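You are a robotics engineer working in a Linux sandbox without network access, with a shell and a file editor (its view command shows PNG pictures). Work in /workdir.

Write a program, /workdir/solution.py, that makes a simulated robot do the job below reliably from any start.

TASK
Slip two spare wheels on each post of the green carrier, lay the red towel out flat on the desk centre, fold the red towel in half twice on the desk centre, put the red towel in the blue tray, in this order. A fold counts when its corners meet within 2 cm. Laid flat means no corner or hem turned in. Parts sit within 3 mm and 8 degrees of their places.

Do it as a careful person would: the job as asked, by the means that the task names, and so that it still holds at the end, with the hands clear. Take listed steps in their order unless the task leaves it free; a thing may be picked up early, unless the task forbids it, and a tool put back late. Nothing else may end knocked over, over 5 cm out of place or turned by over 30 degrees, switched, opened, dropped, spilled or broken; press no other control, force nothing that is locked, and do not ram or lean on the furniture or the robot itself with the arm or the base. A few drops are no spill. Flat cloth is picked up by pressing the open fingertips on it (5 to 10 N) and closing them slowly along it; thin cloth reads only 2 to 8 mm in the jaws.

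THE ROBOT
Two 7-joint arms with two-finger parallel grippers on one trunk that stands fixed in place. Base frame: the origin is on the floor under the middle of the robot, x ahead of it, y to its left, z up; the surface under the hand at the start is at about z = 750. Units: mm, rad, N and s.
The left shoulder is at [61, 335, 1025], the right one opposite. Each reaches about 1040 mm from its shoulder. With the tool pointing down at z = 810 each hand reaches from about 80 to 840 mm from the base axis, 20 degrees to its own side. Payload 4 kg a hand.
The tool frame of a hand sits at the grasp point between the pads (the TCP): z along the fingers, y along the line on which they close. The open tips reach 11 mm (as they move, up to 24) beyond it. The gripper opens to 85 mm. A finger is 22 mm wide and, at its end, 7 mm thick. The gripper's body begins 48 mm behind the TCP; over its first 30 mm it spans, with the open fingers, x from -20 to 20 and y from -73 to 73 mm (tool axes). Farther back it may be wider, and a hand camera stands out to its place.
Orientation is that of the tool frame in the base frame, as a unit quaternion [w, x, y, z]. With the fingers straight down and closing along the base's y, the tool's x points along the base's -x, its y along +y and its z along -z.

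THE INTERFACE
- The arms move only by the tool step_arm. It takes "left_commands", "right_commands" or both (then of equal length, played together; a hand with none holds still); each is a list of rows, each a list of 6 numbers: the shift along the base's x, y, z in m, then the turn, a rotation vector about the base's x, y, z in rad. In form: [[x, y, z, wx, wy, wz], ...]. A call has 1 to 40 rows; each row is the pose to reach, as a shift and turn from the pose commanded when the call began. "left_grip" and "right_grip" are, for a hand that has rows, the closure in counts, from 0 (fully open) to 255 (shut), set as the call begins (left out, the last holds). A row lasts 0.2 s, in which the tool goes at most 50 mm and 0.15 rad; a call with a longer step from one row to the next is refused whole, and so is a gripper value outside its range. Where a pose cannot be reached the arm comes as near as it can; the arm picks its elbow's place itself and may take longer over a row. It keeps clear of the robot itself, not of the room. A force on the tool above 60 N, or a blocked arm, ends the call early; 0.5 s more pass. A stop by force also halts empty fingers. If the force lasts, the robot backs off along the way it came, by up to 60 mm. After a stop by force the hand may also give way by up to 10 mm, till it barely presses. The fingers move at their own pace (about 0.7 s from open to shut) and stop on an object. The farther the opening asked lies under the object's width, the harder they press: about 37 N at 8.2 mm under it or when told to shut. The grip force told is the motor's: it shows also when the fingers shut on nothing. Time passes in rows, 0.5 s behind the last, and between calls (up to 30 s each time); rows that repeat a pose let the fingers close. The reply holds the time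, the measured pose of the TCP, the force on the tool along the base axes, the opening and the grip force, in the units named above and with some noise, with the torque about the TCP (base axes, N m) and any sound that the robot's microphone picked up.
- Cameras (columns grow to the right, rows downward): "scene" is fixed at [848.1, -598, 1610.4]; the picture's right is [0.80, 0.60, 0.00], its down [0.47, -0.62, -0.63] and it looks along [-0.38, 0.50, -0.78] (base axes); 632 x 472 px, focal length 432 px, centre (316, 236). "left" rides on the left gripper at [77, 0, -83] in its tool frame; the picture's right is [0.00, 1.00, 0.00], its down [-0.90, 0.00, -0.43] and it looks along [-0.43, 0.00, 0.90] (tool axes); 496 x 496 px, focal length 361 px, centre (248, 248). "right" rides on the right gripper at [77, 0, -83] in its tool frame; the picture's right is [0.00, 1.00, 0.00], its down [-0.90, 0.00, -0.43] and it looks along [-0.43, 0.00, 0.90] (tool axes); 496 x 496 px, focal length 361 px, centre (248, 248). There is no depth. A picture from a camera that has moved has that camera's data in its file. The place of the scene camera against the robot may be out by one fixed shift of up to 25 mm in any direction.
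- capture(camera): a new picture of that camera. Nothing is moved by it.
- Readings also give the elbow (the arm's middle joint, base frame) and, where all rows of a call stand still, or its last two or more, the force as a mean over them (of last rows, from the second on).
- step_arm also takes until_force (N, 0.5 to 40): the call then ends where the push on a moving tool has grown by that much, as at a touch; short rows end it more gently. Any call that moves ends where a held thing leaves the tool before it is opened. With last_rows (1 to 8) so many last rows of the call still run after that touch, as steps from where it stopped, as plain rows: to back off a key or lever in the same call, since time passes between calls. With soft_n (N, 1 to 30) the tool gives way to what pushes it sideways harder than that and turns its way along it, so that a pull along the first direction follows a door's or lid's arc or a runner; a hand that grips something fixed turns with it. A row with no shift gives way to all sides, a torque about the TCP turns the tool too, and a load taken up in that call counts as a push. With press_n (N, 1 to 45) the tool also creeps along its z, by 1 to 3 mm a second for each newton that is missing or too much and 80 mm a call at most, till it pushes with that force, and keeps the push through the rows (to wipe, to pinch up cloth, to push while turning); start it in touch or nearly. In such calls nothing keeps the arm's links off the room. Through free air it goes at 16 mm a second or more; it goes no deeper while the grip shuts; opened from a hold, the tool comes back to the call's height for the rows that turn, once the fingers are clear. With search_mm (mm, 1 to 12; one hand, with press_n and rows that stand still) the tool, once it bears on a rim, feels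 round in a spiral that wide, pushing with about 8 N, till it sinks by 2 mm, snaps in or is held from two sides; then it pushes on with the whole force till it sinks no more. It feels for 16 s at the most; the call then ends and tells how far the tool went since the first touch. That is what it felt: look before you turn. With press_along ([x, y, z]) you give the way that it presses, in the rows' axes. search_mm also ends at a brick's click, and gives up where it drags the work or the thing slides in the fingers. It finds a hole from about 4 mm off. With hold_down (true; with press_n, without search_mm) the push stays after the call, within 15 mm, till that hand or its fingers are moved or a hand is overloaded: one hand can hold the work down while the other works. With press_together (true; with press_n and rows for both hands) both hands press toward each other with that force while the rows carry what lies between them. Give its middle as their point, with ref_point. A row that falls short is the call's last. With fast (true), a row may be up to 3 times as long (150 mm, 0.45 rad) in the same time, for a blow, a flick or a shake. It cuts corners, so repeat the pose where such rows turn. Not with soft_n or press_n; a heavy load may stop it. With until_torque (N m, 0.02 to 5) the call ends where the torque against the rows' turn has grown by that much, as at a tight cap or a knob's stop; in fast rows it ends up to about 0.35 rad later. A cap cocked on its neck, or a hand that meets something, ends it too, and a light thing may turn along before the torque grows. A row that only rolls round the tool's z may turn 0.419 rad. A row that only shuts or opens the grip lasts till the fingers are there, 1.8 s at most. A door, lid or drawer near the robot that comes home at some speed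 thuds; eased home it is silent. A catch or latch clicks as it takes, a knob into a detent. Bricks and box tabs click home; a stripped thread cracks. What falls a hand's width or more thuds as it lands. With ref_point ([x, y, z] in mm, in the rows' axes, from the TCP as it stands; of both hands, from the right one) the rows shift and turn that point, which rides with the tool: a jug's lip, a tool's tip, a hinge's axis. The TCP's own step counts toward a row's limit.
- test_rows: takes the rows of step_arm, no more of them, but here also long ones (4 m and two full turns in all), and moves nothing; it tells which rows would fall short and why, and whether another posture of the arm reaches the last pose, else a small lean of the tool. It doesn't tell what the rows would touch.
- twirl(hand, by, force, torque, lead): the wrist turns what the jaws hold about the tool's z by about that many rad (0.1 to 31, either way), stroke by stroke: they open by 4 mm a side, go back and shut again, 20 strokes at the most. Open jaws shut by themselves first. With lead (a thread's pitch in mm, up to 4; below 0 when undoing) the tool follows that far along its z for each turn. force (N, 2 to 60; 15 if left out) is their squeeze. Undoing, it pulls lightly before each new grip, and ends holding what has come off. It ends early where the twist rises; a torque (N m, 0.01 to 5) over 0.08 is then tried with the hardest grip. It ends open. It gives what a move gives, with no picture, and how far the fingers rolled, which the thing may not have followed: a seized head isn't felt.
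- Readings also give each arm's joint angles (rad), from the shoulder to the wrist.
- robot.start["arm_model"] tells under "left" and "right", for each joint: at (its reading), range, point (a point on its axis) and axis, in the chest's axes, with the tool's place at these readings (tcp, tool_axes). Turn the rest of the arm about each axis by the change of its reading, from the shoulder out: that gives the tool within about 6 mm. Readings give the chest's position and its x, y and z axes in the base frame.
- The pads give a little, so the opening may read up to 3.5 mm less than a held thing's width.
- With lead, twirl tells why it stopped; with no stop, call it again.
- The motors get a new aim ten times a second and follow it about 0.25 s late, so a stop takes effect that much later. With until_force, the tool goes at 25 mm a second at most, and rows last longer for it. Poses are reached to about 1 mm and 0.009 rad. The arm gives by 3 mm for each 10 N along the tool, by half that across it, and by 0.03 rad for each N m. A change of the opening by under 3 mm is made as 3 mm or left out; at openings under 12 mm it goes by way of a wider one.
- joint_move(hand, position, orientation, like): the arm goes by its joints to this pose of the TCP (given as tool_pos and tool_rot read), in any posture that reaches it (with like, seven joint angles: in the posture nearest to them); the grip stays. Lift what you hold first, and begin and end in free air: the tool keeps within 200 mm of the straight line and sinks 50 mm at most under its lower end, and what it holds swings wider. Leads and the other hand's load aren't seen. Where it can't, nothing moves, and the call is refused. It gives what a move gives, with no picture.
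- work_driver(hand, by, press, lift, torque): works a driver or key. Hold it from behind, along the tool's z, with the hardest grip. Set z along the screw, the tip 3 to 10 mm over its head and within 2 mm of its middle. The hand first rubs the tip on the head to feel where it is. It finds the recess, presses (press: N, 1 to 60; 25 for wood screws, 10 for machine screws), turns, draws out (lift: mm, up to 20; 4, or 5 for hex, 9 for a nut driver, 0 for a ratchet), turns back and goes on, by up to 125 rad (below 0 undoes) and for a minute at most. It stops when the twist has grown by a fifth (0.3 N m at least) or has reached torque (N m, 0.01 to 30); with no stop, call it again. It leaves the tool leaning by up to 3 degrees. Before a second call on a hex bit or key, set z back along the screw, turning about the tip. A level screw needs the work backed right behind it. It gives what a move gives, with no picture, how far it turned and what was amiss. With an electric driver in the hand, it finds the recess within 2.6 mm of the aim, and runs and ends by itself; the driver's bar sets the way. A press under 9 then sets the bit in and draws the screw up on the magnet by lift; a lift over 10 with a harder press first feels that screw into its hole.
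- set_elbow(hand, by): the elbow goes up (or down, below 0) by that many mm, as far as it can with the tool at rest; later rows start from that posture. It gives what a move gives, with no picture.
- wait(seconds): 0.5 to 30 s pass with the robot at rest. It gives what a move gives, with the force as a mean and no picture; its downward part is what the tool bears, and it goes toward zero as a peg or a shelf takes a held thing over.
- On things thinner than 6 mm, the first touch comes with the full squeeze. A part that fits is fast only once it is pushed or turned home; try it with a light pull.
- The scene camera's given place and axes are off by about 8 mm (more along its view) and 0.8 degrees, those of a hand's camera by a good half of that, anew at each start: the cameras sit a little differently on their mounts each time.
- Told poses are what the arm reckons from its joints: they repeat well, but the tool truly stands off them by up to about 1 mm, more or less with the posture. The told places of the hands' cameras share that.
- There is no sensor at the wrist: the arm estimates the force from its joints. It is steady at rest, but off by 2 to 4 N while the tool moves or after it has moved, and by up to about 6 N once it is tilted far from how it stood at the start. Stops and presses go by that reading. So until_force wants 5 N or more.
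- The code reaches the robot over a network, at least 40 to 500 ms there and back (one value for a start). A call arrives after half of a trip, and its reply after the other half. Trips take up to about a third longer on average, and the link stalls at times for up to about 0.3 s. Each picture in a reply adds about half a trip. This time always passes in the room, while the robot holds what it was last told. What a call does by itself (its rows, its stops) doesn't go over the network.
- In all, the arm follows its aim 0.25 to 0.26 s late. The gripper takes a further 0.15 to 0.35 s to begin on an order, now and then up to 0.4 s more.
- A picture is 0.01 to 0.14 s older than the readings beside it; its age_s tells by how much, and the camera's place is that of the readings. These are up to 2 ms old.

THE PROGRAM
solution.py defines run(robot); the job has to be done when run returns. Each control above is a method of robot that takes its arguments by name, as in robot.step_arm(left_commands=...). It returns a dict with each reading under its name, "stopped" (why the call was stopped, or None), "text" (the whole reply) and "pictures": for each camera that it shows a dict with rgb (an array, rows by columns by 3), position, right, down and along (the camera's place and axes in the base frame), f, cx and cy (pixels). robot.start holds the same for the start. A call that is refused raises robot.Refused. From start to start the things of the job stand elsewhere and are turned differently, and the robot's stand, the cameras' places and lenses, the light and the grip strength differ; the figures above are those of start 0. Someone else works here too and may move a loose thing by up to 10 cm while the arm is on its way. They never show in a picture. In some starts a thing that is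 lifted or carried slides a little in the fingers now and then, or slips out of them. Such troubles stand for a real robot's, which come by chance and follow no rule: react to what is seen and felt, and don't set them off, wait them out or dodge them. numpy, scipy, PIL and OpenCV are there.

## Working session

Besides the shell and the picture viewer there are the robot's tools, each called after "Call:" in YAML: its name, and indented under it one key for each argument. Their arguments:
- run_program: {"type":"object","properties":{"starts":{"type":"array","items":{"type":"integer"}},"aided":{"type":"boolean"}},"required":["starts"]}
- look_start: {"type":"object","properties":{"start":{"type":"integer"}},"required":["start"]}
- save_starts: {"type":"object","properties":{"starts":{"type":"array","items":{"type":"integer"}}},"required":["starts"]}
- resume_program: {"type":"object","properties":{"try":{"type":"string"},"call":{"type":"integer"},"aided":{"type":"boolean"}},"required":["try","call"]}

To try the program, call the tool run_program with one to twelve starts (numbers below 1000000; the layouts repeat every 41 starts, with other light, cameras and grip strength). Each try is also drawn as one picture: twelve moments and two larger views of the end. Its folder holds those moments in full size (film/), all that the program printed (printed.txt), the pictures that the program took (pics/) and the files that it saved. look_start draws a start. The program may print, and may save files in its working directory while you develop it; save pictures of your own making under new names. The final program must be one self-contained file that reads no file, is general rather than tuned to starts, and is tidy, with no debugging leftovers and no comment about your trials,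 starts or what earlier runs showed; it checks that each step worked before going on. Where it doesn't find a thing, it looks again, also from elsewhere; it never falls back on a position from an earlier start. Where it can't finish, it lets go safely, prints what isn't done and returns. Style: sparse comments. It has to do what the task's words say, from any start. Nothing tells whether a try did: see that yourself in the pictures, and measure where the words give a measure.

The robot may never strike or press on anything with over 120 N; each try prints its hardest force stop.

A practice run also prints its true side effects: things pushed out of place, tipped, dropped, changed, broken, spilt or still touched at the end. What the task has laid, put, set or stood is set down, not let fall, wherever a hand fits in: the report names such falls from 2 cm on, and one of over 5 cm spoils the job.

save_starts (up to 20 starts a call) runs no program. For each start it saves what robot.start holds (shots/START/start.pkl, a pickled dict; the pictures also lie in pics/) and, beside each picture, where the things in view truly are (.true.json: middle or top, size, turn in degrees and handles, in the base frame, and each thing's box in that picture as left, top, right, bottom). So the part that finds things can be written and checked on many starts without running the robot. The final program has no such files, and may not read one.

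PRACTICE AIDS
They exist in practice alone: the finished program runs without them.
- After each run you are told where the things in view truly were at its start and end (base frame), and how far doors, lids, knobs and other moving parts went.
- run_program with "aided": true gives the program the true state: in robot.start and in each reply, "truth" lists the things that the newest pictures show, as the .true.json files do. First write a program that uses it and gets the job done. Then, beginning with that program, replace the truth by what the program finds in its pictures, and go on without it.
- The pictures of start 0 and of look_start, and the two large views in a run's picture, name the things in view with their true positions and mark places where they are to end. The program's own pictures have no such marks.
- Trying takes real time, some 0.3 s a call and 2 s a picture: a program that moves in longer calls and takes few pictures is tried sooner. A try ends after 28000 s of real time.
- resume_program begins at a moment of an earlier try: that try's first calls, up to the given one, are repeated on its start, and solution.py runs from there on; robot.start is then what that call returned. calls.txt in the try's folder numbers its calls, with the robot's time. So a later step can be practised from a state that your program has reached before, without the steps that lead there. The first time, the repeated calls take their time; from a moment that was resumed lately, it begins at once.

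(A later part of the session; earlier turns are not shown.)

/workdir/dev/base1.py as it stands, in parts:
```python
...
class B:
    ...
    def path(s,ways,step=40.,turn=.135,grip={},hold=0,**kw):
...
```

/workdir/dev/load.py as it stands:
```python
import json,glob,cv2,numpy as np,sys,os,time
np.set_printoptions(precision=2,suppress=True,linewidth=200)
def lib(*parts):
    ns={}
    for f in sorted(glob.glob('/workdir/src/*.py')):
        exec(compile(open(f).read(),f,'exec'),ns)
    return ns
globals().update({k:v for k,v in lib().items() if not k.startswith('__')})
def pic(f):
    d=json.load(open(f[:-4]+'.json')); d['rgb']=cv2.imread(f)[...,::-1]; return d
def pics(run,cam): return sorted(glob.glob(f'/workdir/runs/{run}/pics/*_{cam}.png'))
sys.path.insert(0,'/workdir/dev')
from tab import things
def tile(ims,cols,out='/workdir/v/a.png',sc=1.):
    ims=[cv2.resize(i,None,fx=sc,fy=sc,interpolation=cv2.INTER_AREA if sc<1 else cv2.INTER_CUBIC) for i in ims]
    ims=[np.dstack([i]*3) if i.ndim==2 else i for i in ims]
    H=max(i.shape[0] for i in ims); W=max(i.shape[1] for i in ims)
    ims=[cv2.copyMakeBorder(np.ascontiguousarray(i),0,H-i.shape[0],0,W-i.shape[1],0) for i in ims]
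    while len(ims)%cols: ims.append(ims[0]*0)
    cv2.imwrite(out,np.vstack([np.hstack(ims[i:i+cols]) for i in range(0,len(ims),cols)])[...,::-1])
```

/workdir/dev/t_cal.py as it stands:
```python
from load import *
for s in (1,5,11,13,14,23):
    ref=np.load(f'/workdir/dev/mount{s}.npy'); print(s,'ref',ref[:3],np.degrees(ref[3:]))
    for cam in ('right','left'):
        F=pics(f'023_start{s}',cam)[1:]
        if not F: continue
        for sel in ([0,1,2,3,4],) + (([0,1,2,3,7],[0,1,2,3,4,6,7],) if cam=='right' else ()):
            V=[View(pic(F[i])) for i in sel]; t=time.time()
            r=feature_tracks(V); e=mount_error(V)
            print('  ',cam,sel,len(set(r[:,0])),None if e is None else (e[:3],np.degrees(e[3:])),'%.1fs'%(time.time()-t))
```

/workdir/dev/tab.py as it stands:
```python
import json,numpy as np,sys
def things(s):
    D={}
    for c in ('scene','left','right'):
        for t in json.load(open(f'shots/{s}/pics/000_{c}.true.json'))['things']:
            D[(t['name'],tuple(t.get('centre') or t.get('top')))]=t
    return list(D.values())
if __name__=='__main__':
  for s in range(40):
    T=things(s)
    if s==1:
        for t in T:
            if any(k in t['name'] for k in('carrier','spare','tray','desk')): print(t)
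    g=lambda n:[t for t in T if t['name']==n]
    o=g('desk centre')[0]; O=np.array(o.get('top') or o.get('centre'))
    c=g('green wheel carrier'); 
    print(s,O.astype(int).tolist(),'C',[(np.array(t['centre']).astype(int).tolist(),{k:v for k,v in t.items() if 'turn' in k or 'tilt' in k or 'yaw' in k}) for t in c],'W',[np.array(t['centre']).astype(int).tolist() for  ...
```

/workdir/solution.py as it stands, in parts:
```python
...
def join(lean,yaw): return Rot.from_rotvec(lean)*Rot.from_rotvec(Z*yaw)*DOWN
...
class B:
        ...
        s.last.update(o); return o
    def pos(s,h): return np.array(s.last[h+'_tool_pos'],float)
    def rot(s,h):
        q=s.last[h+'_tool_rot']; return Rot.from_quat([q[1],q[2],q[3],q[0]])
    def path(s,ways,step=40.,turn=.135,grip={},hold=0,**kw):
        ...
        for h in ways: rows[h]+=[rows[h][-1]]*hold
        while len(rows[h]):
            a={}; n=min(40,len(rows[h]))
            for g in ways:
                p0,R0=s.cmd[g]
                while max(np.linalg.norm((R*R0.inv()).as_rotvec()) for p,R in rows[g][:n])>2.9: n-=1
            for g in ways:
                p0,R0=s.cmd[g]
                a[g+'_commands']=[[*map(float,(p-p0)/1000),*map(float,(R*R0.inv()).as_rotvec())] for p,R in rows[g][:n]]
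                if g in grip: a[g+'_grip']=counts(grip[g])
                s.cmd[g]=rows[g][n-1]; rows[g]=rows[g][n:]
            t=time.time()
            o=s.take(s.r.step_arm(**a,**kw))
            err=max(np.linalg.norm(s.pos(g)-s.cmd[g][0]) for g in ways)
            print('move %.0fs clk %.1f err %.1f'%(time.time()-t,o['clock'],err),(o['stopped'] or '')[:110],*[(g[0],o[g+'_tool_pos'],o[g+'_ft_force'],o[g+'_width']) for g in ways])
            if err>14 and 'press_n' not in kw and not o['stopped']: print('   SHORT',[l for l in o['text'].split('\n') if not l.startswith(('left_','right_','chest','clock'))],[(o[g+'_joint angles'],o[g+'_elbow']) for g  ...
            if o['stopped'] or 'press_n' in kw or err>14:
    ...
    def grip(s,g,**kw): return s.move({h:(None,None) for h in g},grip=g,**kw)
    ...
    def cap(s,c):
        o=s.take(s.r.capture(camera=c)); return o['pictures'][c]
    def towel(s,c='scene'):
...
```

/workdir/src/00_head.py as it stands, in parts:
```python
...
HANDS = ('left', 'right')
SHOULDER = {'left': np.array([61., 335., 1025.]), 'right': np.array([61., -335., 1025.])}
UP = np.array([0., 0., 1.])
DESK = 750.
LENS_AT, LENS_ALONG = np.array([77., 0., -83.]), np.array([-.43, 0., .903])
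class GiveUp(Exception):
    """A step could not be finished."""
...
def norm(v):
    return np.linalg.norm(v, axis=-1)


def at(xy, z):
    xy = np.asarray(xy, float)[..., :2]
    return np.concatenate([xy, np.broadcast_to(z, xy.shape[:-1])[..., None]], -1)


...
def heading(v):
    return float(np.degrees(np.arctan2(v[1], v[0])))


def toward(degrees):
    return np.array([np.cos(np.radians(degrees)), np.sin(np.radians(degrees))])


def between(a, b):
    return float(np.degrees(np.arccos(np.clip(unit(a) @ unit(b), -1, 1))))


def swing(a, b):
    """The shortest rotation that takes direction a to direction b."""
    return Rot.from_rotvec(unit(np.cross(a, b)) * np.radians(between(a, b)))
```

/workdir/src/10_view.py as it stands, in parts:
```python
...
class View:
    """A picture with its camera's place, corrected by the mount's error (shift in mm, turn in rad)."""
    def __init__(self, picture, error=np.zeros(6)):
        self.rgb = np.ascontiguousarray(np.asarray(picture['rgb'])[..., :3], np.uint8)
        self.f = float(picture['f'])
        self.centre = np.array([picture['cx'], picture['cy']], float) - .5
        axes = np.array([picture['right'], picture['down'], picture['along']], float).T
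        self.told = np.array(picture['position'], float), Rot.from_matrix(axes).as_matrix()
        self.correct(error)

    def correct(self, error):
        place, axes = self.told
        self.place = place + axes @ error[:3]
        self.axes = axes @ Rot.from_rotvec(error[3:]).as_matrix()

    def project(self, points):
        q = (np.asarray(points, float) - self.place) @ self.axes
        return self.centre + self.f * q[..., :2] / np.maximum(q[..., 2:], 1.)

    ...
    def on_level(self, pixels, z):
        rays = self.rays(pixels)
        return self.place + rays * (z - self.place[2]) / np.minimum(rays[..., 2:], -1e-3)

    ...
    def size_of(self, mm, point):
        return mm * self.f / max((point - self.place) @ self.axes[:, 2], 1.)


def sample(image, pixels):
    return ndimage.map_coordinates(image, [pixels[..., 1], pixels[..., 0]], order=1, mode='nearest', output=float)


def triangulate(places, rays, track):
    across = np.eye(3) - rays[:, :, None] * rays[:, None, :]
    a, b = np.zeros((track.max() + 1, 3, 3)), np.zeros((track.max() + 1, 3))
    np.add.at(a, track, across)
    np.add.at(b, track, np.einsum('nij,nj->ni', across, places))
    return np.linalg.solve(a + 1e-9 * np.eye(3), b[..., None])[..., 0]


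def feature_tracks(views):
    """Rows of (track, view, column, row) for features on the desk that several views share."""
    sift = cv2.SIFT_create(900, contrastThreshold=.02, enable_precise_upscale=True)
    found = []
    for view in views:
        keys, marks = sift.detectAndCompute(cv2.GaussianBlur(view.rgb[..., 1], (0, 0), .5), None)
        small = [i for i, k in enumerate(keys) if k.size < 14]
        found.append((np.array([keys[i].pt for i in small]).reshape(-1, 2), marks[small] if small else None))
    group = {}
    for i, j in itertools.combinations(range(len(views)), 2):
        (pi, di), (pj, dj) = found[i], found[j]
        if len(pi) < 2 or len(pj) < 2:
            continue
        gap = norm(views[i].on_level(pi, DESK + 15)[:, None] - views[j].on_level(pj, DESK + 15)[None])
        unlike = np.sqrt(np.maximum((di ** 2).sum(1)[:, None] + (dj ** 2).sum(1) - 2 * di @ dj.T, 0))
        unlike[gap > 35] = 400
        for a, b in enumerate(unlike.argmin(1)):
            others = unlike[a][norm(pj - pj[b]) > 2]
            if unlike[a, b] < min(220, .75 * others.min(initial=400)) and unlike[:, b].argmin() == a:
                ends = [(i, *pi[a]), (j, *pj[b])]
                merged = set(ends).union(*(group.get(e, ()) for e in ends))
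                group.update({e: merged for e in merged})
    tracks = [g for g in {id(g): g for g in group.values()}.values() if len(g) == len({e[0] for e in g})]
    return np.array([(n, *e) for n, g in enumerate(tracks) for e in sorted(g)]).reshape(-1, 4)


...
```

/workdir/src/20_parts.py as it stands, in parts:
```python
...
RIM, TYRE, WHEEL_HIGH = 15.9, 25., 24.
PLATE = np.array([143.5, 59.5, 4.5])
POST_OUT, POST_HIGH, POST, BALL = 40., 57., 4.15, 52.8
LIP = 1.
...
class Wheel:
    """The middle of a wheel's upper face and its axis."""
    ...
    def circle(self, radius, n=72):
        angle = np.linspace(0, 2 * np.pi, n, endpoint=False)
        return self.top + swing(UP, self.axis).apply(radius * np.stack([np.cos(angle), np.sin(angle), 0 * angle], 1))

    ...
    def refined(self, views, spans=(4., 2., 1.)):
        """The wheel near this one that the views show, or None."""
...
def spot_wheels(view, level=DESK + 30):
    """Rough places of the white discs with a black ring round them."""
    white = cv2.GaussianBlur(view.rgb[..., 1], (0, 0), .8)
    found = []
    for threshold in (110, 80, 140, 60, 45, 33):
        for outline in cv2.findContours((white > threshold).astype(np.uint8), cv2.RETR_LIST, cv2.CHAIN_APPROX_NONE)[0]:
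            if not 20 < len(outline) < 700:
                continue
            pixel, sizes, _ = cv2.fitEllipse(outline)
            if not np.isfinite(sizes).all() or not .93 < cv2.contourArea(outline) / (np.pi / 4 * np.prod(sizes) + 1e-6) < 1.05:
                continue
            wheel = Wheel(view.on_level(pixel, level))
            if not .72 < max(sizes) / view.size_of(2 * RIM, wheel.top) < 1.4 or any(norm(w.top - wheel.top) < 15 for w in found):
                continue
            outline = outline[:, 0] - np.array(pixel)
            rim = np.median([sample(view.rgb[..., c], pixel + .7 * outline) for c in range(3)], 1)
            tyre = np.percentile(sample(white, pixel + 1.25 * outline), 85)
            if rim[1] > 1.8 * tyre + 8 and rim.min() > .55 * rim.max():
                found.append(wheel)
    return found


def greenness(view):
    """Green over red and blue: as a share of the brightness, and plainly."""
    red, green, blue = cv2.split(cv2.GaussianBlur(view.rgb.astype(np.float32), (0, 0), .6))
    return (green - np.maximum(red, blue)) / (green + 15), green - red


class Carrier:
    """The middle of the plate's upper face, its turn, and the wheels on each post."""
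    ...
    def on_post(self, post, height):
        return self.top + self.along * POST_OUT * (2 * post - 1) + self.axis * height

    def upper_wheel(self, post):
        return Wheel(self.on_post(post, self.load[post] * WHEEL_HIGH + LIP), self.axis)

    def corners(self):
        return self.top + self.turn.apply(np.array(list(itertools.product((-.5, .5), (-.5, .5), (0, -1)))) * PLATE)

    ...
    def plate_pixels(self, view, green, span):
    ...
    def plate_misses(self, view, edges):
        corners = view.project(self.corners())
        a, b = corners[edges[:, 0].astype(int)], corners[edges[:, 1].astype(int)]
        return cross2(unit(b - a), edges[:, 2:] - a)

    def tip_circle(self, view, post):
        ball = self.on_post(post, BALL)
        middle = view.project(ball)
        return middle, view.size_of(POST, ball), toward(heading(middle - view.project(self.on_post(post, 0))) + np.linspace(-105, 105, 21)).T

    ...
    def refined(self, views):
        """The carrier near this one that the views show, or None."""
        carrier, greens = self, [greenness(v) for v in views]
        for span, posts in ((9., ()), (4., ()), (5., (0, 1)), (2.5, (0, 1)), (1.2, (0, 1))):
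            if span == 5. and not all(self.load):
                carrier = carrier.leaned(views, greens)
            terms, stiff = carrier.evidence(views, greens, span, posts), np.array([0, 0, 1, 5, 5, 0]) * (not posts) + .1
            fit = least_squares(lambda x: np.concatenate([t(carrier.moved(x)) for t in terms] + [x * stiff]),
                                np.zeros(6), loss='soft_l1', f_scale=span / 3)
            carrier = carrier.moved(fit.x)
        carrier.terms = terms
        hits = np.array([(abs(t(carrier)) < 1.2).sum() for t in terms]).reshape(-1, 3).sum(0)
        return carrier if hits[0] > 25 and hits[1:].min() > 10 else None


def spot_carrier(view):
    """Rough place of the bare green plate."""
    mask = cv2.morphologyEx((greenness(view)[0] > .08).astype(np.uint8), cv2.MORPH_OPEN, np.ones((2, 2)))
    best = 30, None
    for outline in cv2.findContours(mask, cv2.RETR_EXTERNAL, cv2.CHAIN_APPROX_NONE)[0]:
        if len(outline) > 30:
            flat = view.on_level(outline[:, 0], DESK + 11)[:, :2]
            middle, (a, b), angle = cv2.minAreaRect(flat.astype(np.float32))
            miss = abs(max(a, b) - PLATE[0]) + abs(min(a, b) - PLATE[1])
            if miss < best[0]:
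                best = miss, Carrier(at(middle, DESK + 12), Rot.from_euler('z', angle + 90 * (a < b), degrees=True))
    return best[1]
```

```bash
cd /workdir && python - <<'E'
s=open('src/10_view.py').read()
i=s.index("def feature_tracks")
s=s[:i]+'''class Plan:
    """A square grid on the desk, seen from above."""

    def __init__(self, middle, half, step=1.):
        self.origin, self.step, self.n = np.asarray(middle, float)[:2] - half, step, int(2 * half / step)

    def places(self, cells):
        return self.origin + np.asarray(cells, float) * self.step

    def cells(self, places):
        return (np.asarray(places, float)[..., :2] - self.origin) / self.step

    def grid(self):
        return self.places(np.stack(np.meshgrid(np.arange(self.n), np.arange(self.n)), -1))

    def warp(self, view, image, z):
        pixels = view.project(at(self.grid(), z)).astype(np.float32)
        return cv2.remap(image, pixels, None, cv2.INTER_LINEAR)


def feature_tracks(views, middle):
    """Rows of (track, view, column, row) for marks on the desk that three or more views share."""
    plan, level, flat, clear = Plan(middle, 300, .75), DESK + 12, [], []
    for view in views:
        grey = np.log(plan.warp(view, view.rgb[..., 1], level).astype(np.float32) + 25)
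        flat.append(np.clip(128 + 200 * (cv2.GaussianBlur(grey, (0, 0), 1.2) - cv2.GaussianBlur(grey, (0, 0), 7)), 0, 255).astype(np.uint8))
        clear.append(cv2.erode(plan.warp(view, view.clear.astype(np.uint8), level), np.ones((21, 21))))
    marks = cv2.goodFeaturesToTrack(flat[0], 300, .02, 8, mask=clear[0], blockSize=7)
    if marks is None:
        return np.zeros((0, 4))
    rows, count = [], np.zeros(len(marks))
    for n, view in enumerate(views):
        there, found, _ = cv2.calcOpticalFlowPyrLK(flat[0], flat[n], marks, None, winSize=(17, 17), maxLevel=3)
        back = cv2.calcOpticalFlowPyrLK(flat[n], flat[0], there, None, winSize=(17, 17), maxLevel=3)[0]
        good = (found[:, 0] > 0) & (norm(back - marks)[:, 0] < .4) & (sample(clear[n], there[:, 0]) > .5)
        for k in np.flatnonzero(good):
            a, b = (cv2.getRectSubPix(im, (15, 15), tuple(map(float, p[k, 0]))) for im, p in ((flat[0], marks), (flat[n], there)))
            if cv2.matchTemplate(a, b, cv2.TM_CCOEFF_NORMED)[0, 0] > .85:
                rows.append((k, n, *view.project(at(plan.places(there[k, 0]), level))))
                count[k] += 1
    return np.array([r for r in rows if count[r[0]] >= 3]).reshape(-1, 4)


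def mount_error(views, middle):
    """The error of a hand camera's mount that makes its views agree, or None."""
    rows = feature_tracks(views, middle)

    def misses(error):
        places, rays, seen = np.zeros((len(rows), 3)), np.zeros((len(rows), 3)), np.zeros((len(rows), 2))
        for n, view in enumerate(views):
            view.correct(error)
            places[index == n], rays[index == n] = view.place, view.rays(rows[index == n, 2:])
        points = triangulate(places, rays, track)[track]
        for n, view in enumerate(views):
            seen[index == n] = view.project(points[index == n])
        return seen - rows[:, 2:]

    error, spread = np.zeros(6), np.array([5, 5, 5, .007, .007, .007])
    for limit in (3., 1.5, 1., 1.):
        if len(set(rows[:, 0])) < 12:
            return None
        track, index = np.unique(rows[:, 0], return_inverse=True)[1], rows[:, 1]
        error = least_squares(lambda e: np.append(misses(e), .4 * e / spread), error, x_scale=spread,
                              loss='cauchy', f_scale=limit / 2).x
        rows = rows[~np.isin(track, track[norm(misses(error)) > limit])]
    return error


'''
s=s.replace("        self.correct(error)\n","""        self.clear = np.ones(self.rgb.shape[:2], bool)
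        self.clear[310:] = False
        self.clear[:, 130:366] = True
        self.clear[470:] = False
        self.correct(error)
""",1)
open('src/10_view.py','w').write(s)
E
sed -i 's/r=feature_tracks(V); e=mount_error(V)/m=V[0].on_level(V[0].centre,750); r=feature_tracks(V,m); e=mount_error(V,m)/' dev/t_cal.py; python dev/t_cal.py
```

```text
1 ref [-1.4  -4.48 -2.92] [0.26 0.08 0.03]
   right [0, 1, 2, 3, 4] 44 (array([-1.16, -4.51, -2.52]), array([ 0.25,  0.03, -0.16])) 0.7s
   right [0, 1, 2, 3, 7] 49 (array([-1.23, -4.41, -2.71]), array([ 0.27,  0.05, -0.07])) 0.6s
   right [0, 1, 2, 3, 4, 6, 7] 55 (array([-1.18, -4.47, -2.17]), array([ 0.26,  0.04, -0.06])) 0.9s
   left [0, 1, 2, 3, 4] 67 (array([3.57, 0.  , 0.66]), array([-0.4 , -0.22, -0.13])) 0.6s
5 ref [-5.31  2.04 -0.85] [-0.37  0.09 -0.37]
   right [0, 1, 2, 3, 4] 67 (array([-5.32,  1.71, -0.37]), array([-0.43,  0.09, -0.38])) 0.6s
   right [0, 1, 2, 3, 7] 68 (array([-5.38,  1.66, -0.75]), array([-0.44,  0.11, -0.47])) 0.7s
   right [0, 1, 2, 3, 4, 6, 7] 71 (array([-5.35,  1.91, -1.15]), array([-0.4 ,  0.1 , -0.44])) 0.9s
11 ref [-3.32  4.05 -9.56] [-0.16 -0.05  0.45]
   right [0, 1, 2, 3, 4] 77 (array([-3.04,  3.84, -9.46]), array([-0.2 , -0.1 ,  0.26])) 0.7s
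   right [0, 1, 2, 3, 7] 74 (array([-3.04,  3.83, -9.31]), array([-0.21, -0.1 ,  0.32])) 0.6s
   right [0, 1, 2, 3, 4, 6, 7] 80 (array([-3.01,  3.87, -8.8 ]), array([-0.19, -0.11,  0.43])) 0.9s
   left [0, 1, 2, 3, 4] 66 (array([-0.5 ,  0.92,  1.15]), array([-0.07, -0.25,  0.45])) 0.7s
13 ref [-4.39  5.17  0.63] [-0.3   0.48 -0.55]
   right [0, 1, 2, 3, 4] 69 (array([-3.24,  4.12,  1.35]), array([-0.45,  0.2 ,  2.45])) 0.7s
   right [0, 1, 2, 3, 7] 69 (array([-4.42,  4.54,  2.51]), array([-0.41,  0.48, -0.74])) 0.7s
   right [0, 1, 2, 3, 4, 6, 7] 74 (array([-2.68,  4.81,  0.47]), array([-0.36,  0.16, -0.16])) 0.9s
   left [0, 1, 2, 3, 4] 41 (array([ 3.03, -1.27, -0.67]), array([-0.04,  0.04,  0.97])) 0.7s
14 ref [-1.66  3.14  4.01] [-0.28  0.11  0.14]
   right [0, 1, 2, 3, 4] 89 (array([-2.16,  3.64,  4.09]), array([-0.19,  0.22,  0.01])) 0.7s
   right [0, 1, 2, 3, 7] 85 (array([-2.05,  3.88,  5.53]), array([-0.14,  0.19,  0.4 ])) 0.7s
   right [0, 1, 2, 3, 4, 6, 7] 98 (array([-2.1 ,  3.54,  4.36]), array([-0.21,  0.2 ,  0.03])) 1.0s
   left [0, 1, 2, 3, 4] 45 (array([-2.66, -1.21, -0.48]), array([-0.01, -0.04, -0.08])) 0.7s
23 ref [0.05 0.22 1.15] [-0.28 -0.24  0.47]
   right [0, 1, 2, 3, 4] 64 (array([-0.23,  0.09,  1.14]), array([-0.31, -0.18,  0.03])) 0.6s
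   right [0, 1, 2, 3, 7] 68 (array([-0.37,  0.48,  2.12]), array([-0.24, -0.16,  0.4 ])) 0.6s
   right [0, 1, 2, 3, 4, 6, 7] 76 (array([-0.2 ,  0.09,  1.33]), array([-0.31, -0.19,  0.31])) 0.9s
   left [0, 1, 2, 3, 4] 63 (array([ 4.6 , -3.53,  2.49]), array([-0.16,  0.06,  1.33])) 0.6s
```

```bash
cd /workdir && cut -c1-200 runs/023_start13/printed.txt | head -8; sed -n 1,16p runs/023_start13/calls.txt | cut -c1-200; cat runs/023_start13/pics/010_right.json; python - <<'E'
import sys; sys.path.insert(0,'/workdir/dev')
from load import *
F=pics('023_start13','right')[1:]
for sel in ([0,1,2,4,5,6,7],[0,1,3,4,5,6,7],[0,2,3,4,5,6,7],[1,2,3,4,5,6,7],[0,1,2,3,5,6,7]):
    V=[View(pic(F[i])) for i in sel]; m=V[0].on_level(V[0].centre,750); e=mount_error(V,m); print(sel,e[:3],np.degrees(e[3:]))
E
```

```text
jm right 7.8 [633.5, -344.5, 1072.2] [0.096, 0.33, 0.183, 1.468, -0.105, 0.918, 0.094] [-0.02, 0.6, 0.0, 1.4, 0.0, 1.2, 0.0] None
move 3s clk 11.9 err 0.6  ('r', [655.4, -314.4, 952.5], [-0.7, -0.6, 0.5], 85.0)
move 4s clk 18.3 err 0.6  ('r', [654.2, -375.4, 952.7], [1.2, -0.1, 0.3], 85.0)
move 3s clk 22.9 err 1.3  ('r', [572.7, -343.1, 884.7], [-1.8, 0.8, -0.3], 85.0)
move 3s clk 27.7 err 1.2  ('r', [701.4, -345.6, 911.6], [2.1, -0.2, -1.6], 85.0)
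move 2s clk 29.9 err 0.9  ('r', [736.9, -296.7, 899.9], [-1.3, -1.0, -0.9], 85.0)
move 2s clk 32.4 err 0.7  ('r', [692.3, -295.9, 876.1], [-2.3, -1.1, -0.4], 85.0)
move 3s clk 35.8 err 3.8  ('r', [782.9, -297.7, 902.8], [1.8, -1.1, 0.6], 85.0)
1 7.8 s joint_move
2 8.1 s capture
3 11.9 s step_arm
4 12.1 s capture
5 18.3 s step_arm
6 18.5 s capture
7 22.9 s step_arm
8 23.1 s capture
9 27.7 s step_arm
10 27.9 s capture
11 29.9 s step_arm
12 30.1 s capture
13 32.4 s step_arm
14 32.6 s capture
15 35.8 s step_arm
16 36.0 s capture
{"position": [558.9, -342.9, 997.9], "right": [-0.0222, -0.9998, 0.0004], "down": [-0.9109, 0.02, -0.4122], "along": [0.4121, -0.0095, -0.9111], "f": 360.6, "cx": 248.0, "cy": 248.0, "age_s": 0.045}[0, 1, 2, 4, 5, 6, 7] [-2.86  4.51  0.26] [-0.42  0.2  -0.29]
[0, 1, 3, 4, 5, 6, 7] [-2.84  5.11  0.57] [-0.34  0.15 -0.28]
[0, 2, 3, 4, 5, 6, 7] [-5.73  4.81 -0.73] [-0.47  0.7  -0.89]Traceback (most recent call last):
  File "<stdin>", line 5, in <module>
TypeError: 'NoneType' object is not subscriptable
```

```bash
cd /workdir && python - <<'E'
s=open('src/00_head.py').read()
s=s.replace("return np.array([np.cos(np.radians(degrees)), np.sin(np.radians(degrees))])","return np.stack([np.cos(np.radians(degrees)), np.sin(np.radians(degrees))], -1)")
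open('src/00_head.py','w').write(s)
s=open('src/20_parts.py').read()
s=s.replace("np.linspace(-105, 105, 21)).T","np.linspace(-105, 105, 21))")
s=s.replace("        carrier.terms = terms\n","")
s=s.replace("""            if rim[1] > 1.8 * tyre + 8 and rim.min() > .55 * rim.max():""","""            bore = sample(white, pixel + outline[::4, None] * np.array([0, .08, .16])[:, None]).min()
            if rim[1] > 1.8 * tyre + 8 and rim.min() > .55 * rim.max() and bore < .75 * rim[1]:""")
open('src/20_parts.py','w').write(s)
s=open('src/10_view.py').read()
s=s.replace('''def mount_error(views, middle):
    """The error of a hand camera's mount that makes its views agree, or None."""
    rows = feature_tracks(views, middle)
''','''def mount_error(own, middle, trusted=()):
    """The error of a hand camera's mount that makes its views agree, also with the trusted ones; or None."""
    views = [*trusted, *own]
    rows = feature_tracks(views, middle)
''').replace('''        for n, view in enumerate(views):
            view.correct(error)
''','''        for view in own:
            view.correct(error)
        for n, view in enumerate(views):
''').replace("[5, 5, 5, .007, .007, .007]","[5, 5, 5, .005, .005, .005]")
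open('src/10_view.py','w').write(s)
E
cat > src/40_rig.py <<'E'
# ---------------------------------------------------------------- arms

FAR, NEAR = 695., 300.


def pointing(side, tilt=0.):
    """Fingers down, the camera toward the heading side, the fingers tilted toward it."""
    return Rot.from_euler('ZYX', [side, -tilt, 180], degrees=True)


def bearing(hand, point):
    return heading(np.asarray(point)[:2] - SHOULDER[hand][:2])


def wrist(place, turn):
    return place - 310 * turn.apply(UP)


def stretch(hand, place, turn):
    return float(norm(wrist(place, turn) - SHOULDER[hand]))


def tip_length(opening):
    return np.interp(opening, [0, 20, 45, 65, 85], [24, 23.5, 21, 17, 11])


def lean_and_side(hand, place, turn):
    """A turn as lean and camera heading, counted so that the camera never swings past the shoulder."""
    lean = swing(-UP, turn.apply(UP))
    side, away = heading((lean.inv() * turn).apply([1, 0, 0])), bearing(hand, wrist(place, turn))
    return np.append(lean.as_rotvec(), np.radians(away + (side - away + 180) % 360 - 180))


def viewpoint(hand, target, distance, side, tilt=25.):
    """The pose within reach, with about this tilt, from which the hand's camera looks at the target."""
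    poses = []
    for t in range(-15, 81, 2):
        turn = pointing(side, t)
        place = target - turn.apply(LENS_AT + distance * LENS_ALONG)
        place = place - turn.apply(LENS_ALONG) * max(0, DESK + 125 - place[2]) / -turn.apply(LENS_ALONG)[2]
        reach = stretch(hand, place, turn)
        poses.append((abs(t - tilt) + 5 * max(reach - FAR, NEAR + 20 - reach, 0), place, turn))
    return min(poses, key=lambda p: p[0])[1:]


class Rig:
    """The robot, with moves to absolute poses and corrected cameras."""

    def __init__(self, robot):
        self.robot, self.state = robot, dict(robot.start)
        self.errors = {camera: np.zeros(6) for camera in (*HANDS, 'scene')}

    def call(self, name, **arguments):
        reply = getattr(self.robot, name)(**arguments)
        self.state.update(reply)
        return reply

    def place(self, hand):
        return np.array(self.state[hand + '_tool_pos'], float)

    def turn(self, hand):
        return Rot.from_quat(np.roll(self.state[hand + '_tool_rot'], -1))

    def pose(self, hand):
        return self.place(hand), self.turn(hand)

    def opening(self, hand):
        return float(self.state[hand + '_width'])

    def rows(self, ways, pace, hold):
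        rows, last = {hand: [] for hand in ways}, {hand: self.pose(hand) for hand in ways}
        for goals in zip(*ways.values()):
            legs, n = {}, 1
            for hand, (place, turn) in zip(ways, goals):
                a, b = lean_and_side(hand, *last[hand]), lean_and_side(hand, place, turn)
                if abs(b[3] - a[3]) > 5.7:
                    b[3] -= np.sign(b[3] - a[3]) * 2 * np.pi
                legs[hand] = np.append(last[hand][0], a), np.append(place, b)
                n = max(n, norm(place - last[hand][0]) / pace, (norm(b[:3] - a[:3]) + abs(b[3] - a[3])) / .135)
                last[hand] = place, turn
            for hand, (a, b) in legs.items():
                for x in np.linspace(a, b, int(np.ceil(n)) + 1)[1:]:
                    rows[hand].append((x[:3], Rot.from_rotvec(x[3:6]) * pointing(np.degrees(x[6]))))
        return {hand: way + way[-1:] * hold for hand, way in rows.items()}

    def follow(self, ways, pace=40., hold=0, grip=None, **options):
        """Lead each hand through its list of poses. Returns why the move was stopped, or None."""
        rows, start = self.rows(ways, pace, hold), {hand: self.pose(hand) for hand in ways}
        while any(rows.values()):
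            steps = {hand: np.array([[*(p - start[hand][0]) / 1000, *(r * start[hand][1].inv()).as_rotvec()]
                                     for p, r in way[:40]]) for hand, way in rows.items()}
            n = min(np.append(norm(s[:, 3:]) > 2.9, True).argmax() for s in steps.values())
            orders = {hand + '_commands': s[:n].tolist() for hand, s in steps.items()}
            for hand in ways:
                opening = grip.get(hand) if isinstance(grip, dict) else grip
                if opening is not None:
                    orders[hand + '_grip'] = int(np.interp(opening, [0, 45.6, 85.2], [228, 120, 0])) if opening else 255
            stopped = self.call('step_arm', **orders, **options).get('stopped')
            if stopped:
                return stopped
            start, rows = {hand: way[n - 1] for hand, way in rows.items()}, {hand: way[n:] for hand, way in rows.items()}
        return None

    def move(self, goals, **options):
        return self.follow({hand: [pose] for hand, pose in goals.items()}, **options)

    def shift(self, shifts, **options):
        return self.move({hand: (self.place(hand) + by, self.turn(hand)) for hand, by in shifts.items()}, **options)

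    def stay(self, hands, **options):
        return self.shift({hand: 0 for hand in hands}, **options)

    def settle(self, goals, within=.8, **options):
        """Move, and correct till the hands are there."""
        for _ in range(4):
            stopped = self.move(goals, hold=1, **options)
            if stopped or all(norm(self.place(h) - p) < within and (self.turn(h) * r.inv()).magnitude() < .02 for h, (p, r) in goals.items()):
                return stopped
        return None

    def repose(self, hand, place, turn):
        """Go to a pose with the elbow up and the wrist in the middle of its range."""
        base = np.radians(bearing(hand, wrist(place, turn))) * (1 if hand == 'right' else -1)
        try:
            self.call('joint_move', hand=hand, position=place.tolist(), orientation=np.roll(turn.as_quat(), 1).tolist(),
                      like=[float(base), .6, 0., 1.4, 0., 1.2, 0.])
        except self.robot.Refused:
            self.move({hand: (place, turn)})

    def look(self, camera):
        """A picture, taken with the camera at rest."""
        for _ in range(5):
            before = self.pose(camera) if camera in HANDS else None
            picture = self.call('capture', camera=camera)['pictures'][camera]
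            if before is None or (norm(self.place(camera) - before[0]) < .45 and (self.turn(camera) * before[1].inv()).magnitude() < .004):
                break
        return View(picture, self.errors[camera])

    def look_from(self, hand, pose, **options):
        self.move({hand: pose}, hold=2, **options)
        return self.look(hand)

    def calibrate(self, hand, middle, trusted=()):
        away, views = bearing(hand, middle), []
        for distance, side, tilt, aside in ((380, 0, 25, 0), (300, -65, 25, -40), (260, 0, 25, -90), (260, 0, 5, 0),
                                            (260, 0, 45, 0), (260, 0, 25, 90), (300, 65, 25, 40)):
            pose = viewpoint(hand, middle + at(aside * toward(away + 90), 0), distance, away + side, tilt)
            if stretch(hand, *pose) < FAR + 15:
                views.append(self.look_from(hand, pose))
        for anchors in (trusted, ()):
            error = mount_error(views, middle, anchors) if len(views) > 2 else None
            if error is not None:
                self.errors[hand] = error
                break
        LOG('calibrated', hand, len(views), self.errors[hand][:3], np.degrees(self.errors[hand][3:]))


def parking(hand):
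    side = 1 if hand == 'left' else -1
    return np.array([430., 480. * side, 1080.]), pointing(20 * side, 10)


E
cat > src/50_wheels.py <<'E'
# ---------------------------------------------------------------- wheels onto the posts

WHEEL_OPENING = 64.
HAND_BOXES = np.array([[[-11, 30, -22], [11, 41, 19]], [[-20, 30, -48], [20, 68, -22]], [[-38, 0, -120], [100, 73, -48]]])


class Mounting:
    hand = 'right'

    def __init__(self, rig):
        self.rig, self.carrier, self.middle = rig, None, None

    def locate(self):
        """Find the carrier, and calibrate the camera on the things round it."""
        rig = self.rig
        pictures = rig.robot.start['pictures']
        views = (View(pictures[camera]) for camera in ('right', 'scene', 'left') if camera in pictures)
        sweep = (rig.look_from(self.hand, viewpoint(self.hand, at(SHOULDER[self.hand][:2] + 520 * toward(a), DESK), 480, a))
                 for a in (0, -35, -70, 25))
        for view in itertools.chain(views, sweep):
            self.carrier = spot_carrier(view)
            if self.carrier:
                break
        else:
            raise GiveUp('the carrier was not found')
        near = [w.top for w in spot_wheels(view) if norm(w.top - self.carrier.top) < 280]
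        self.middle = at(np.mean([self.carrier.top, *near], 0), DESK + 12)
        rig.repose(self.hand, *viewpoint(self.hand, self.middle, 380, bearing(self.hand, self.middle)))
        rig.calibrate(self.hand, self.middle)

    def overviews(self):
        away = bearing(self.hand, self.middle)
        for distance, aside in ((380, 0), (480, 0), (420, 160), (420, -160)):
            target = self.middle + at(aside * toward(away + 90) + (distance - 380) * -.5 * toward(away), 0)
            yield self.rig.look_from(self.hand, viewpoint(self.hand, target, distance, away))

    def loose_wheels(self, view):
        wheels = [w.refined([view]) for w in spot_wheels(view)]
        return [w for w in wheels if w and abs(w.top[2] - DESK - 30) < 22
                and all(norm((w.top - self.carrier.on_post(post, 24))[:2]) > 20 for post in (0, 1))]

    def find_carrier(self, view):
        """The carrier in this view, wherever it stands now."""
        guesses = [self.carrier]
        spotted = spot_carrier(view, self.carrier)
        if spotted:
            guesses.append(spotted)
        return next((found for guess in guesses for found in [guess.refined([view])] if found), None)

    def see_carrier(self, loads=None):
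        """Look at the carrier from above; of the given loads it takes the one that the pictures show."""
        rig, away = self.rig, bearing(self.hand, self.carrier.top)
        known = self.carrier
        for distance, aside in ((240, 0), (250, 25), (380, 0), (240, 0), (260, -25), (480, 0), (240, 0)):
            target = known.top + aside * known.across
            view = rig.look_from(self.hand, viewpoint(self.hand, target, distance, away))
            for load in loads or [self.carrier.load]:
                guess = Carrier(known.top, known.turn, load)
                found = guess.refined([view])
                spotted = None if found else spot_carrier(view, guess)
                found = found or (spotted and spotted.refined([view]))
                LOG('carrier', load, found and (found.top, found.axis, heading(found.along)), spotted and spotted.top)
                if found and distance < 300 and norm(found.top - target) < 40:
                    self.carrier = found
                    return
                known = found or spotted or known
        raise GiveUp('the carrier could not be seen clearly')

    def lean(self):
        """How far the fingers must tilt for the hand to reach both posts."""
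        def reach(tilt):
            return max(stretch(self.hand, top, swing(UP, self.carrier.axis) * pointing(bearing(self.hand, top), tilt))
                       for top in (self.carrier.on_post(post, 100) for post in (0, 1)))
        return next((tilt for tilt in range(0, 30, 3) if reach(tilt) < FAR - 15), 30)

    def grasp(self, wheel, others):
        """The pose for taking a wheel that leaves most room beside the fingers, and that room."""
        carrier, lean, away = self.carrier, self.lean(), bearing(self.hand, wheel.top)
        things = [w.circle(TYRE) for w in others] + [carrier.on_post(p, h)[None] for p in (0, 1) for h in range(0, 61, 6)]
        things += [carrier.upper_wheel(p).circle(TYRE) - d * UP for p in np.flatnonzero(carrier.load) for d in (0, 12, 24)]
        things += [np.linspace(a, b, 20) for a, b in itertools.combinations(carrier.corners()[::2], 2)]
        things, options = np.concatenate(things), []
        for side in range(-90, 91, 10):
            turn = swing(UP, wheel.axis) * pointing(away + side, lean)
            place = wheel.top - wheel.axis * (10 - 8 * np.sin(np.radians(lean))) - turn.apply(12 * UP)
            local = turn.inv().apply(things - place)
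            local[:, 1] = abs(local[:, 1])
            room = norm(np.maximum(np.maximum(HAND_BOXES[:, :1] - local, local - HAND_BOXES[:, 1:]), 0)).min()
            reach = stretch(self.hand, place, turn)
            options.append((min(room, 9) - abs(side) / 60 - max(reach - FAR, NEAR - reach, 0) / 5, place, turn))
        return max(options, key=lambda o: o[0])

    def pick(self):
        """Take a loose wheel. Returns it in the tool's frame, or None."""
        rig, hand = self.rig, self.hand
        wheels = next((found for view in self.overviews() for found in [self.loose_wheels(view)] if found), None)
        if not wheels:
            raise GiveUp('no loose wheel was found')
        wheel = max(wheels, key=lambda w: self.grasp(w, [o for o in wheels if o is not w])[0] - norm(w.top - self.carrier.top) / 100)
        others = [Wheel(at(w.top, DESK + 31), w.axis) for w in wheels if w is not wheel]
        first = rig.look_from(hand, viewpoint(hand, wheel.top, 210, bearing(hand, wheel.top)), grip=WHEEL_OPENING)
        wheel = next((w for w in self.loose_wheels(first) if norm((w.top - wheel.top)[:2]) < 15), None)
        if not wheel:
            return None
        _, place, turn = self.grasp(wheel, others)
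        rig.settle({hand: (place + 62 * wheel.axis, turn)})
        second = rig.look(hand)
        seen = wheel.refined([second])
        if not seen or norm(seen.top - wheel.top) > 7:
            return None
        wheel = seen.refined([first, second]) or seen
        _, place, turn = self.grasp(wheel, others)
        rig.settle({hand: (place + 30 * wheel.axis, turn)}, pace=20)
        seen = wheel.refined([rig.look(hand)])
        LOG('wheel', wheel.top, wheel.tilt, seen and (seen.top - wheel.top), 'lean', self.lean())
        if seen and norm(seen.top - wheel.top) < 4 and not rig.move({hand: (place, turn)}, pace=5, until_force=12):
            rig.stay([hand], grip=0)
            LOG('grip', rig.opening(hand))
            if 44 < rig.opening(hand) < 53:
                held = Wheel(rig.turn(hand).inv().apply(wheel.top - rig.place(hand)), rig.turn(hand).inv().apply(wheel.axis))
                rig.shift({hand: 15 * wheel.axis}, pace=8)
                rig.shift({hand: 85 * UP}, pace=25)
                return held
            rig.stay([hand], grip=WHEEL_OPENING)
        rig.shift({hand: 70 * wheel.axis}, pace=20)
        return None

    def in_hand(self, held, view):
        """How the wheel sits in the fingers now, or None if it is gone."""
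        place, turn = self.rig.pose(self.hand)
        if self.rig.opening(self.hand) < 20:
            return None
        guess = Wheel(place + turn.apply(held.top), turn.apply(held.axis))
        for wheel in [guess] + [w for w in spot_wheels(view, guess.top[2]) if norm(w.top - guess.top) < 35]:
            seen = wheel.refined([view])
            if seen:
                return Wheel(turn.inv().apply(seen.top - place), turn.inv().apply(seen.axis))
        return None

    def over_post(self, held, post, height):
        """The pose that has the held wheel's upper face on the post's axis at this height."""
        top = self.carrier.on_post(post, height + LIP)
        turn = pointing(bearing(self.hand, top), self.lean())
        turn = swing(turn.apply(held.axis), self.carrier.axis) * turn
        return top - turn.apply(held.top), turn

    def line_up(self, held, post):
        """Bring the wheel just over the post. Returns how it is held, or None if it was lost."""
        rig, hand = self.rig, self.hand
        for _ in range(4):
            self.see_carrier()
            for gap in (25, 7, 7):
                if rig.opening(hand) < 20:
                    return None
                rig.settle({hand: self.over_post(held, post, POST_HIGH + WHEEL_HIGH + gap)}, within=.5, pace=25 if gap > 10 else 8)
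                view, before = rig.look(hand), held
                held = self.in_hand(held, view)
                LOG('held', gap, held and (held.top, held.axis, held.top - before.top))
                if not held:
                    return None
                if not self.carrier.stands(view):
                    LOG('carrier moved')
                    break
                if gap < 10 and norm(held.top - before.top) < 1 and between(held.axis, before.axis) < 2:
                    return held
            rig.shift({hand: 25 * UP})
        return held

    def slip_on(self, held, post):
        """Lower the wheel along the post and let go. Returns False if it did not find the post."""
        rig, hand, axis = self.rig, self.hand, self.carrier.axis
        seat, turn = self.over_post(held, post, WHEEL_HIGH * (self.carrier.load[post] + 1))
        start = rig.place(hand)
        rig.move({hand: (seat - 3 * axis, turn)}, pace=5, until_force=9)
        LOG('down', (rig.place(hand) - seat) @ axis, rig.state['right_ft_force'], rig.state['stopped'])
        if (rig.place(hand) - seat) @ axis > 3:
            rig.stay([hand], press_n=10, search_mm=4, press_along=(-axis).tolist(), hold=3)
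            LOG('search', (rig.place(hand) - seat) @ axis, rig.state['text'][-300:])
        if (start - rig.place(hand)) @ axis < 20 and rig.opening(hand) > 20:
            rig.shift({hand: 30 * axis}, pace=10)
            return False
        if (rig.place(hand) - seat) @ axis > 3:
            rig.move({hand: (rig.place(hand) - ((rig.place(hand) - seat) @ axis + 3) * axis, turn)}, pace=5, until_force=14, soft_n=5)
        rig.stay([hand], grip=WHEEL_OPENING)
        rig.shift({hand: 85 * axis}, pace=15)
        return True

    def run(self):
        rig = self.rig
        self.locate()
        for _ in range(12):
            if self.carrier.load == (2, 2):
                return
            held = self.pick()
            if held:
                load, post = self.carrier.load, int(np.argmin(self.carrier.load))
                for _ in range(4):
                    held = self.line_up(held, post)
                    if not held or self.slip_on(held, post):
                        break
                rig.stay([self.hand], grip=85)
                self.see_carrier([(load[0] + 1 - post, load[1] + post), load])
        if self.carrier.load != (2, 2):
            raise GiveUp('not all four wheels are on the posts')


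E
python - <<'E'
s=open('/workdir/src/20_parts.py').read()
i=s.index("def spot_carrier")
s=s[:i].rstrip()+'''

    def stands(self, view):
        """False if the view shows that the plate is no longer here."""
        edges = self.plate_pixels(view, greenness(view), 5.)
        misses = abs(self.plate_misses(view, edges)) / view.size_of(1, self.top)
        LOG('stands', len(misses), np.percentile(misses, [50, 75]) if len(misses) else None)
        return len(misses) > 8 and np.percentile(misses, 75) < 2


def spot_carrier(view, like=None):
    """Rough place of the green plate, which wheels may partly hide."""
    mask = cv2.morphologyEx((greenness(view)[0] > .08).astype(np.uint8), cv2.MORPH_OPEN, np.ones((2, 2)))
    patches = [view.on_level(outline[:, 0], DESK + 11)[:, :2].astype(np.float32)
               for outline in cv2.findContours(mask, cv2.RETR_EXTERNAL, cv2.CHAIN_APPROX_NONE)[0] if len(outline) > 20]
    groups = [np.concatenate([p for p in patches if norm(p.mean(0) - q.mean(0)) < 140]) for q in patches]
    best = 30, None
    for points in patches + groups:
        middle, (a, b), angle = cv2.minAreaRect(points)
        miss, angle = abs(max(a, b) - PLATE[0]) + abs(min(a, b) - PLATE[1]), angle + 90 * (a < b)
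        if like and toward(angle) @ like.along[:2] < 0:
            angle += 180
        if miss < best[0]:
            best = miss, Carrier(at(middle, DESK + 14), Rot.from_euler('z', angle, degrees=True), like.load if like else (0, 0))
    return best[1]


'''
open('/workdir/src/20_parts.py','w').write(s)
E
cat > src/05_log.py <<'E'
np.set_printoptions(precision=2, suppress=True, linewidth=200)


def LOG(*a):
    import re
    print(re.sub(r'(\.\d\d)\d+', r'\1', ' '.join(str(x) for x in a).replace('array', '').replace('np.float64', '')))


E
cat > dev/r_wheels.py <<'E'
def run(robot):
    rig = Rig(robot)
    rig.repose('left', *parking('left'))
    m = Mounting(rig)
    try:
        m.run()
    except GiveUp as e:
        print('Not done:', e)
    print('END', m.carrier.load, rig.state['clock'])
E
cat src/[0-8]*.py dev/r_wheels.py > solution.py && python -c "import solution"
```

```text
(no output)
```

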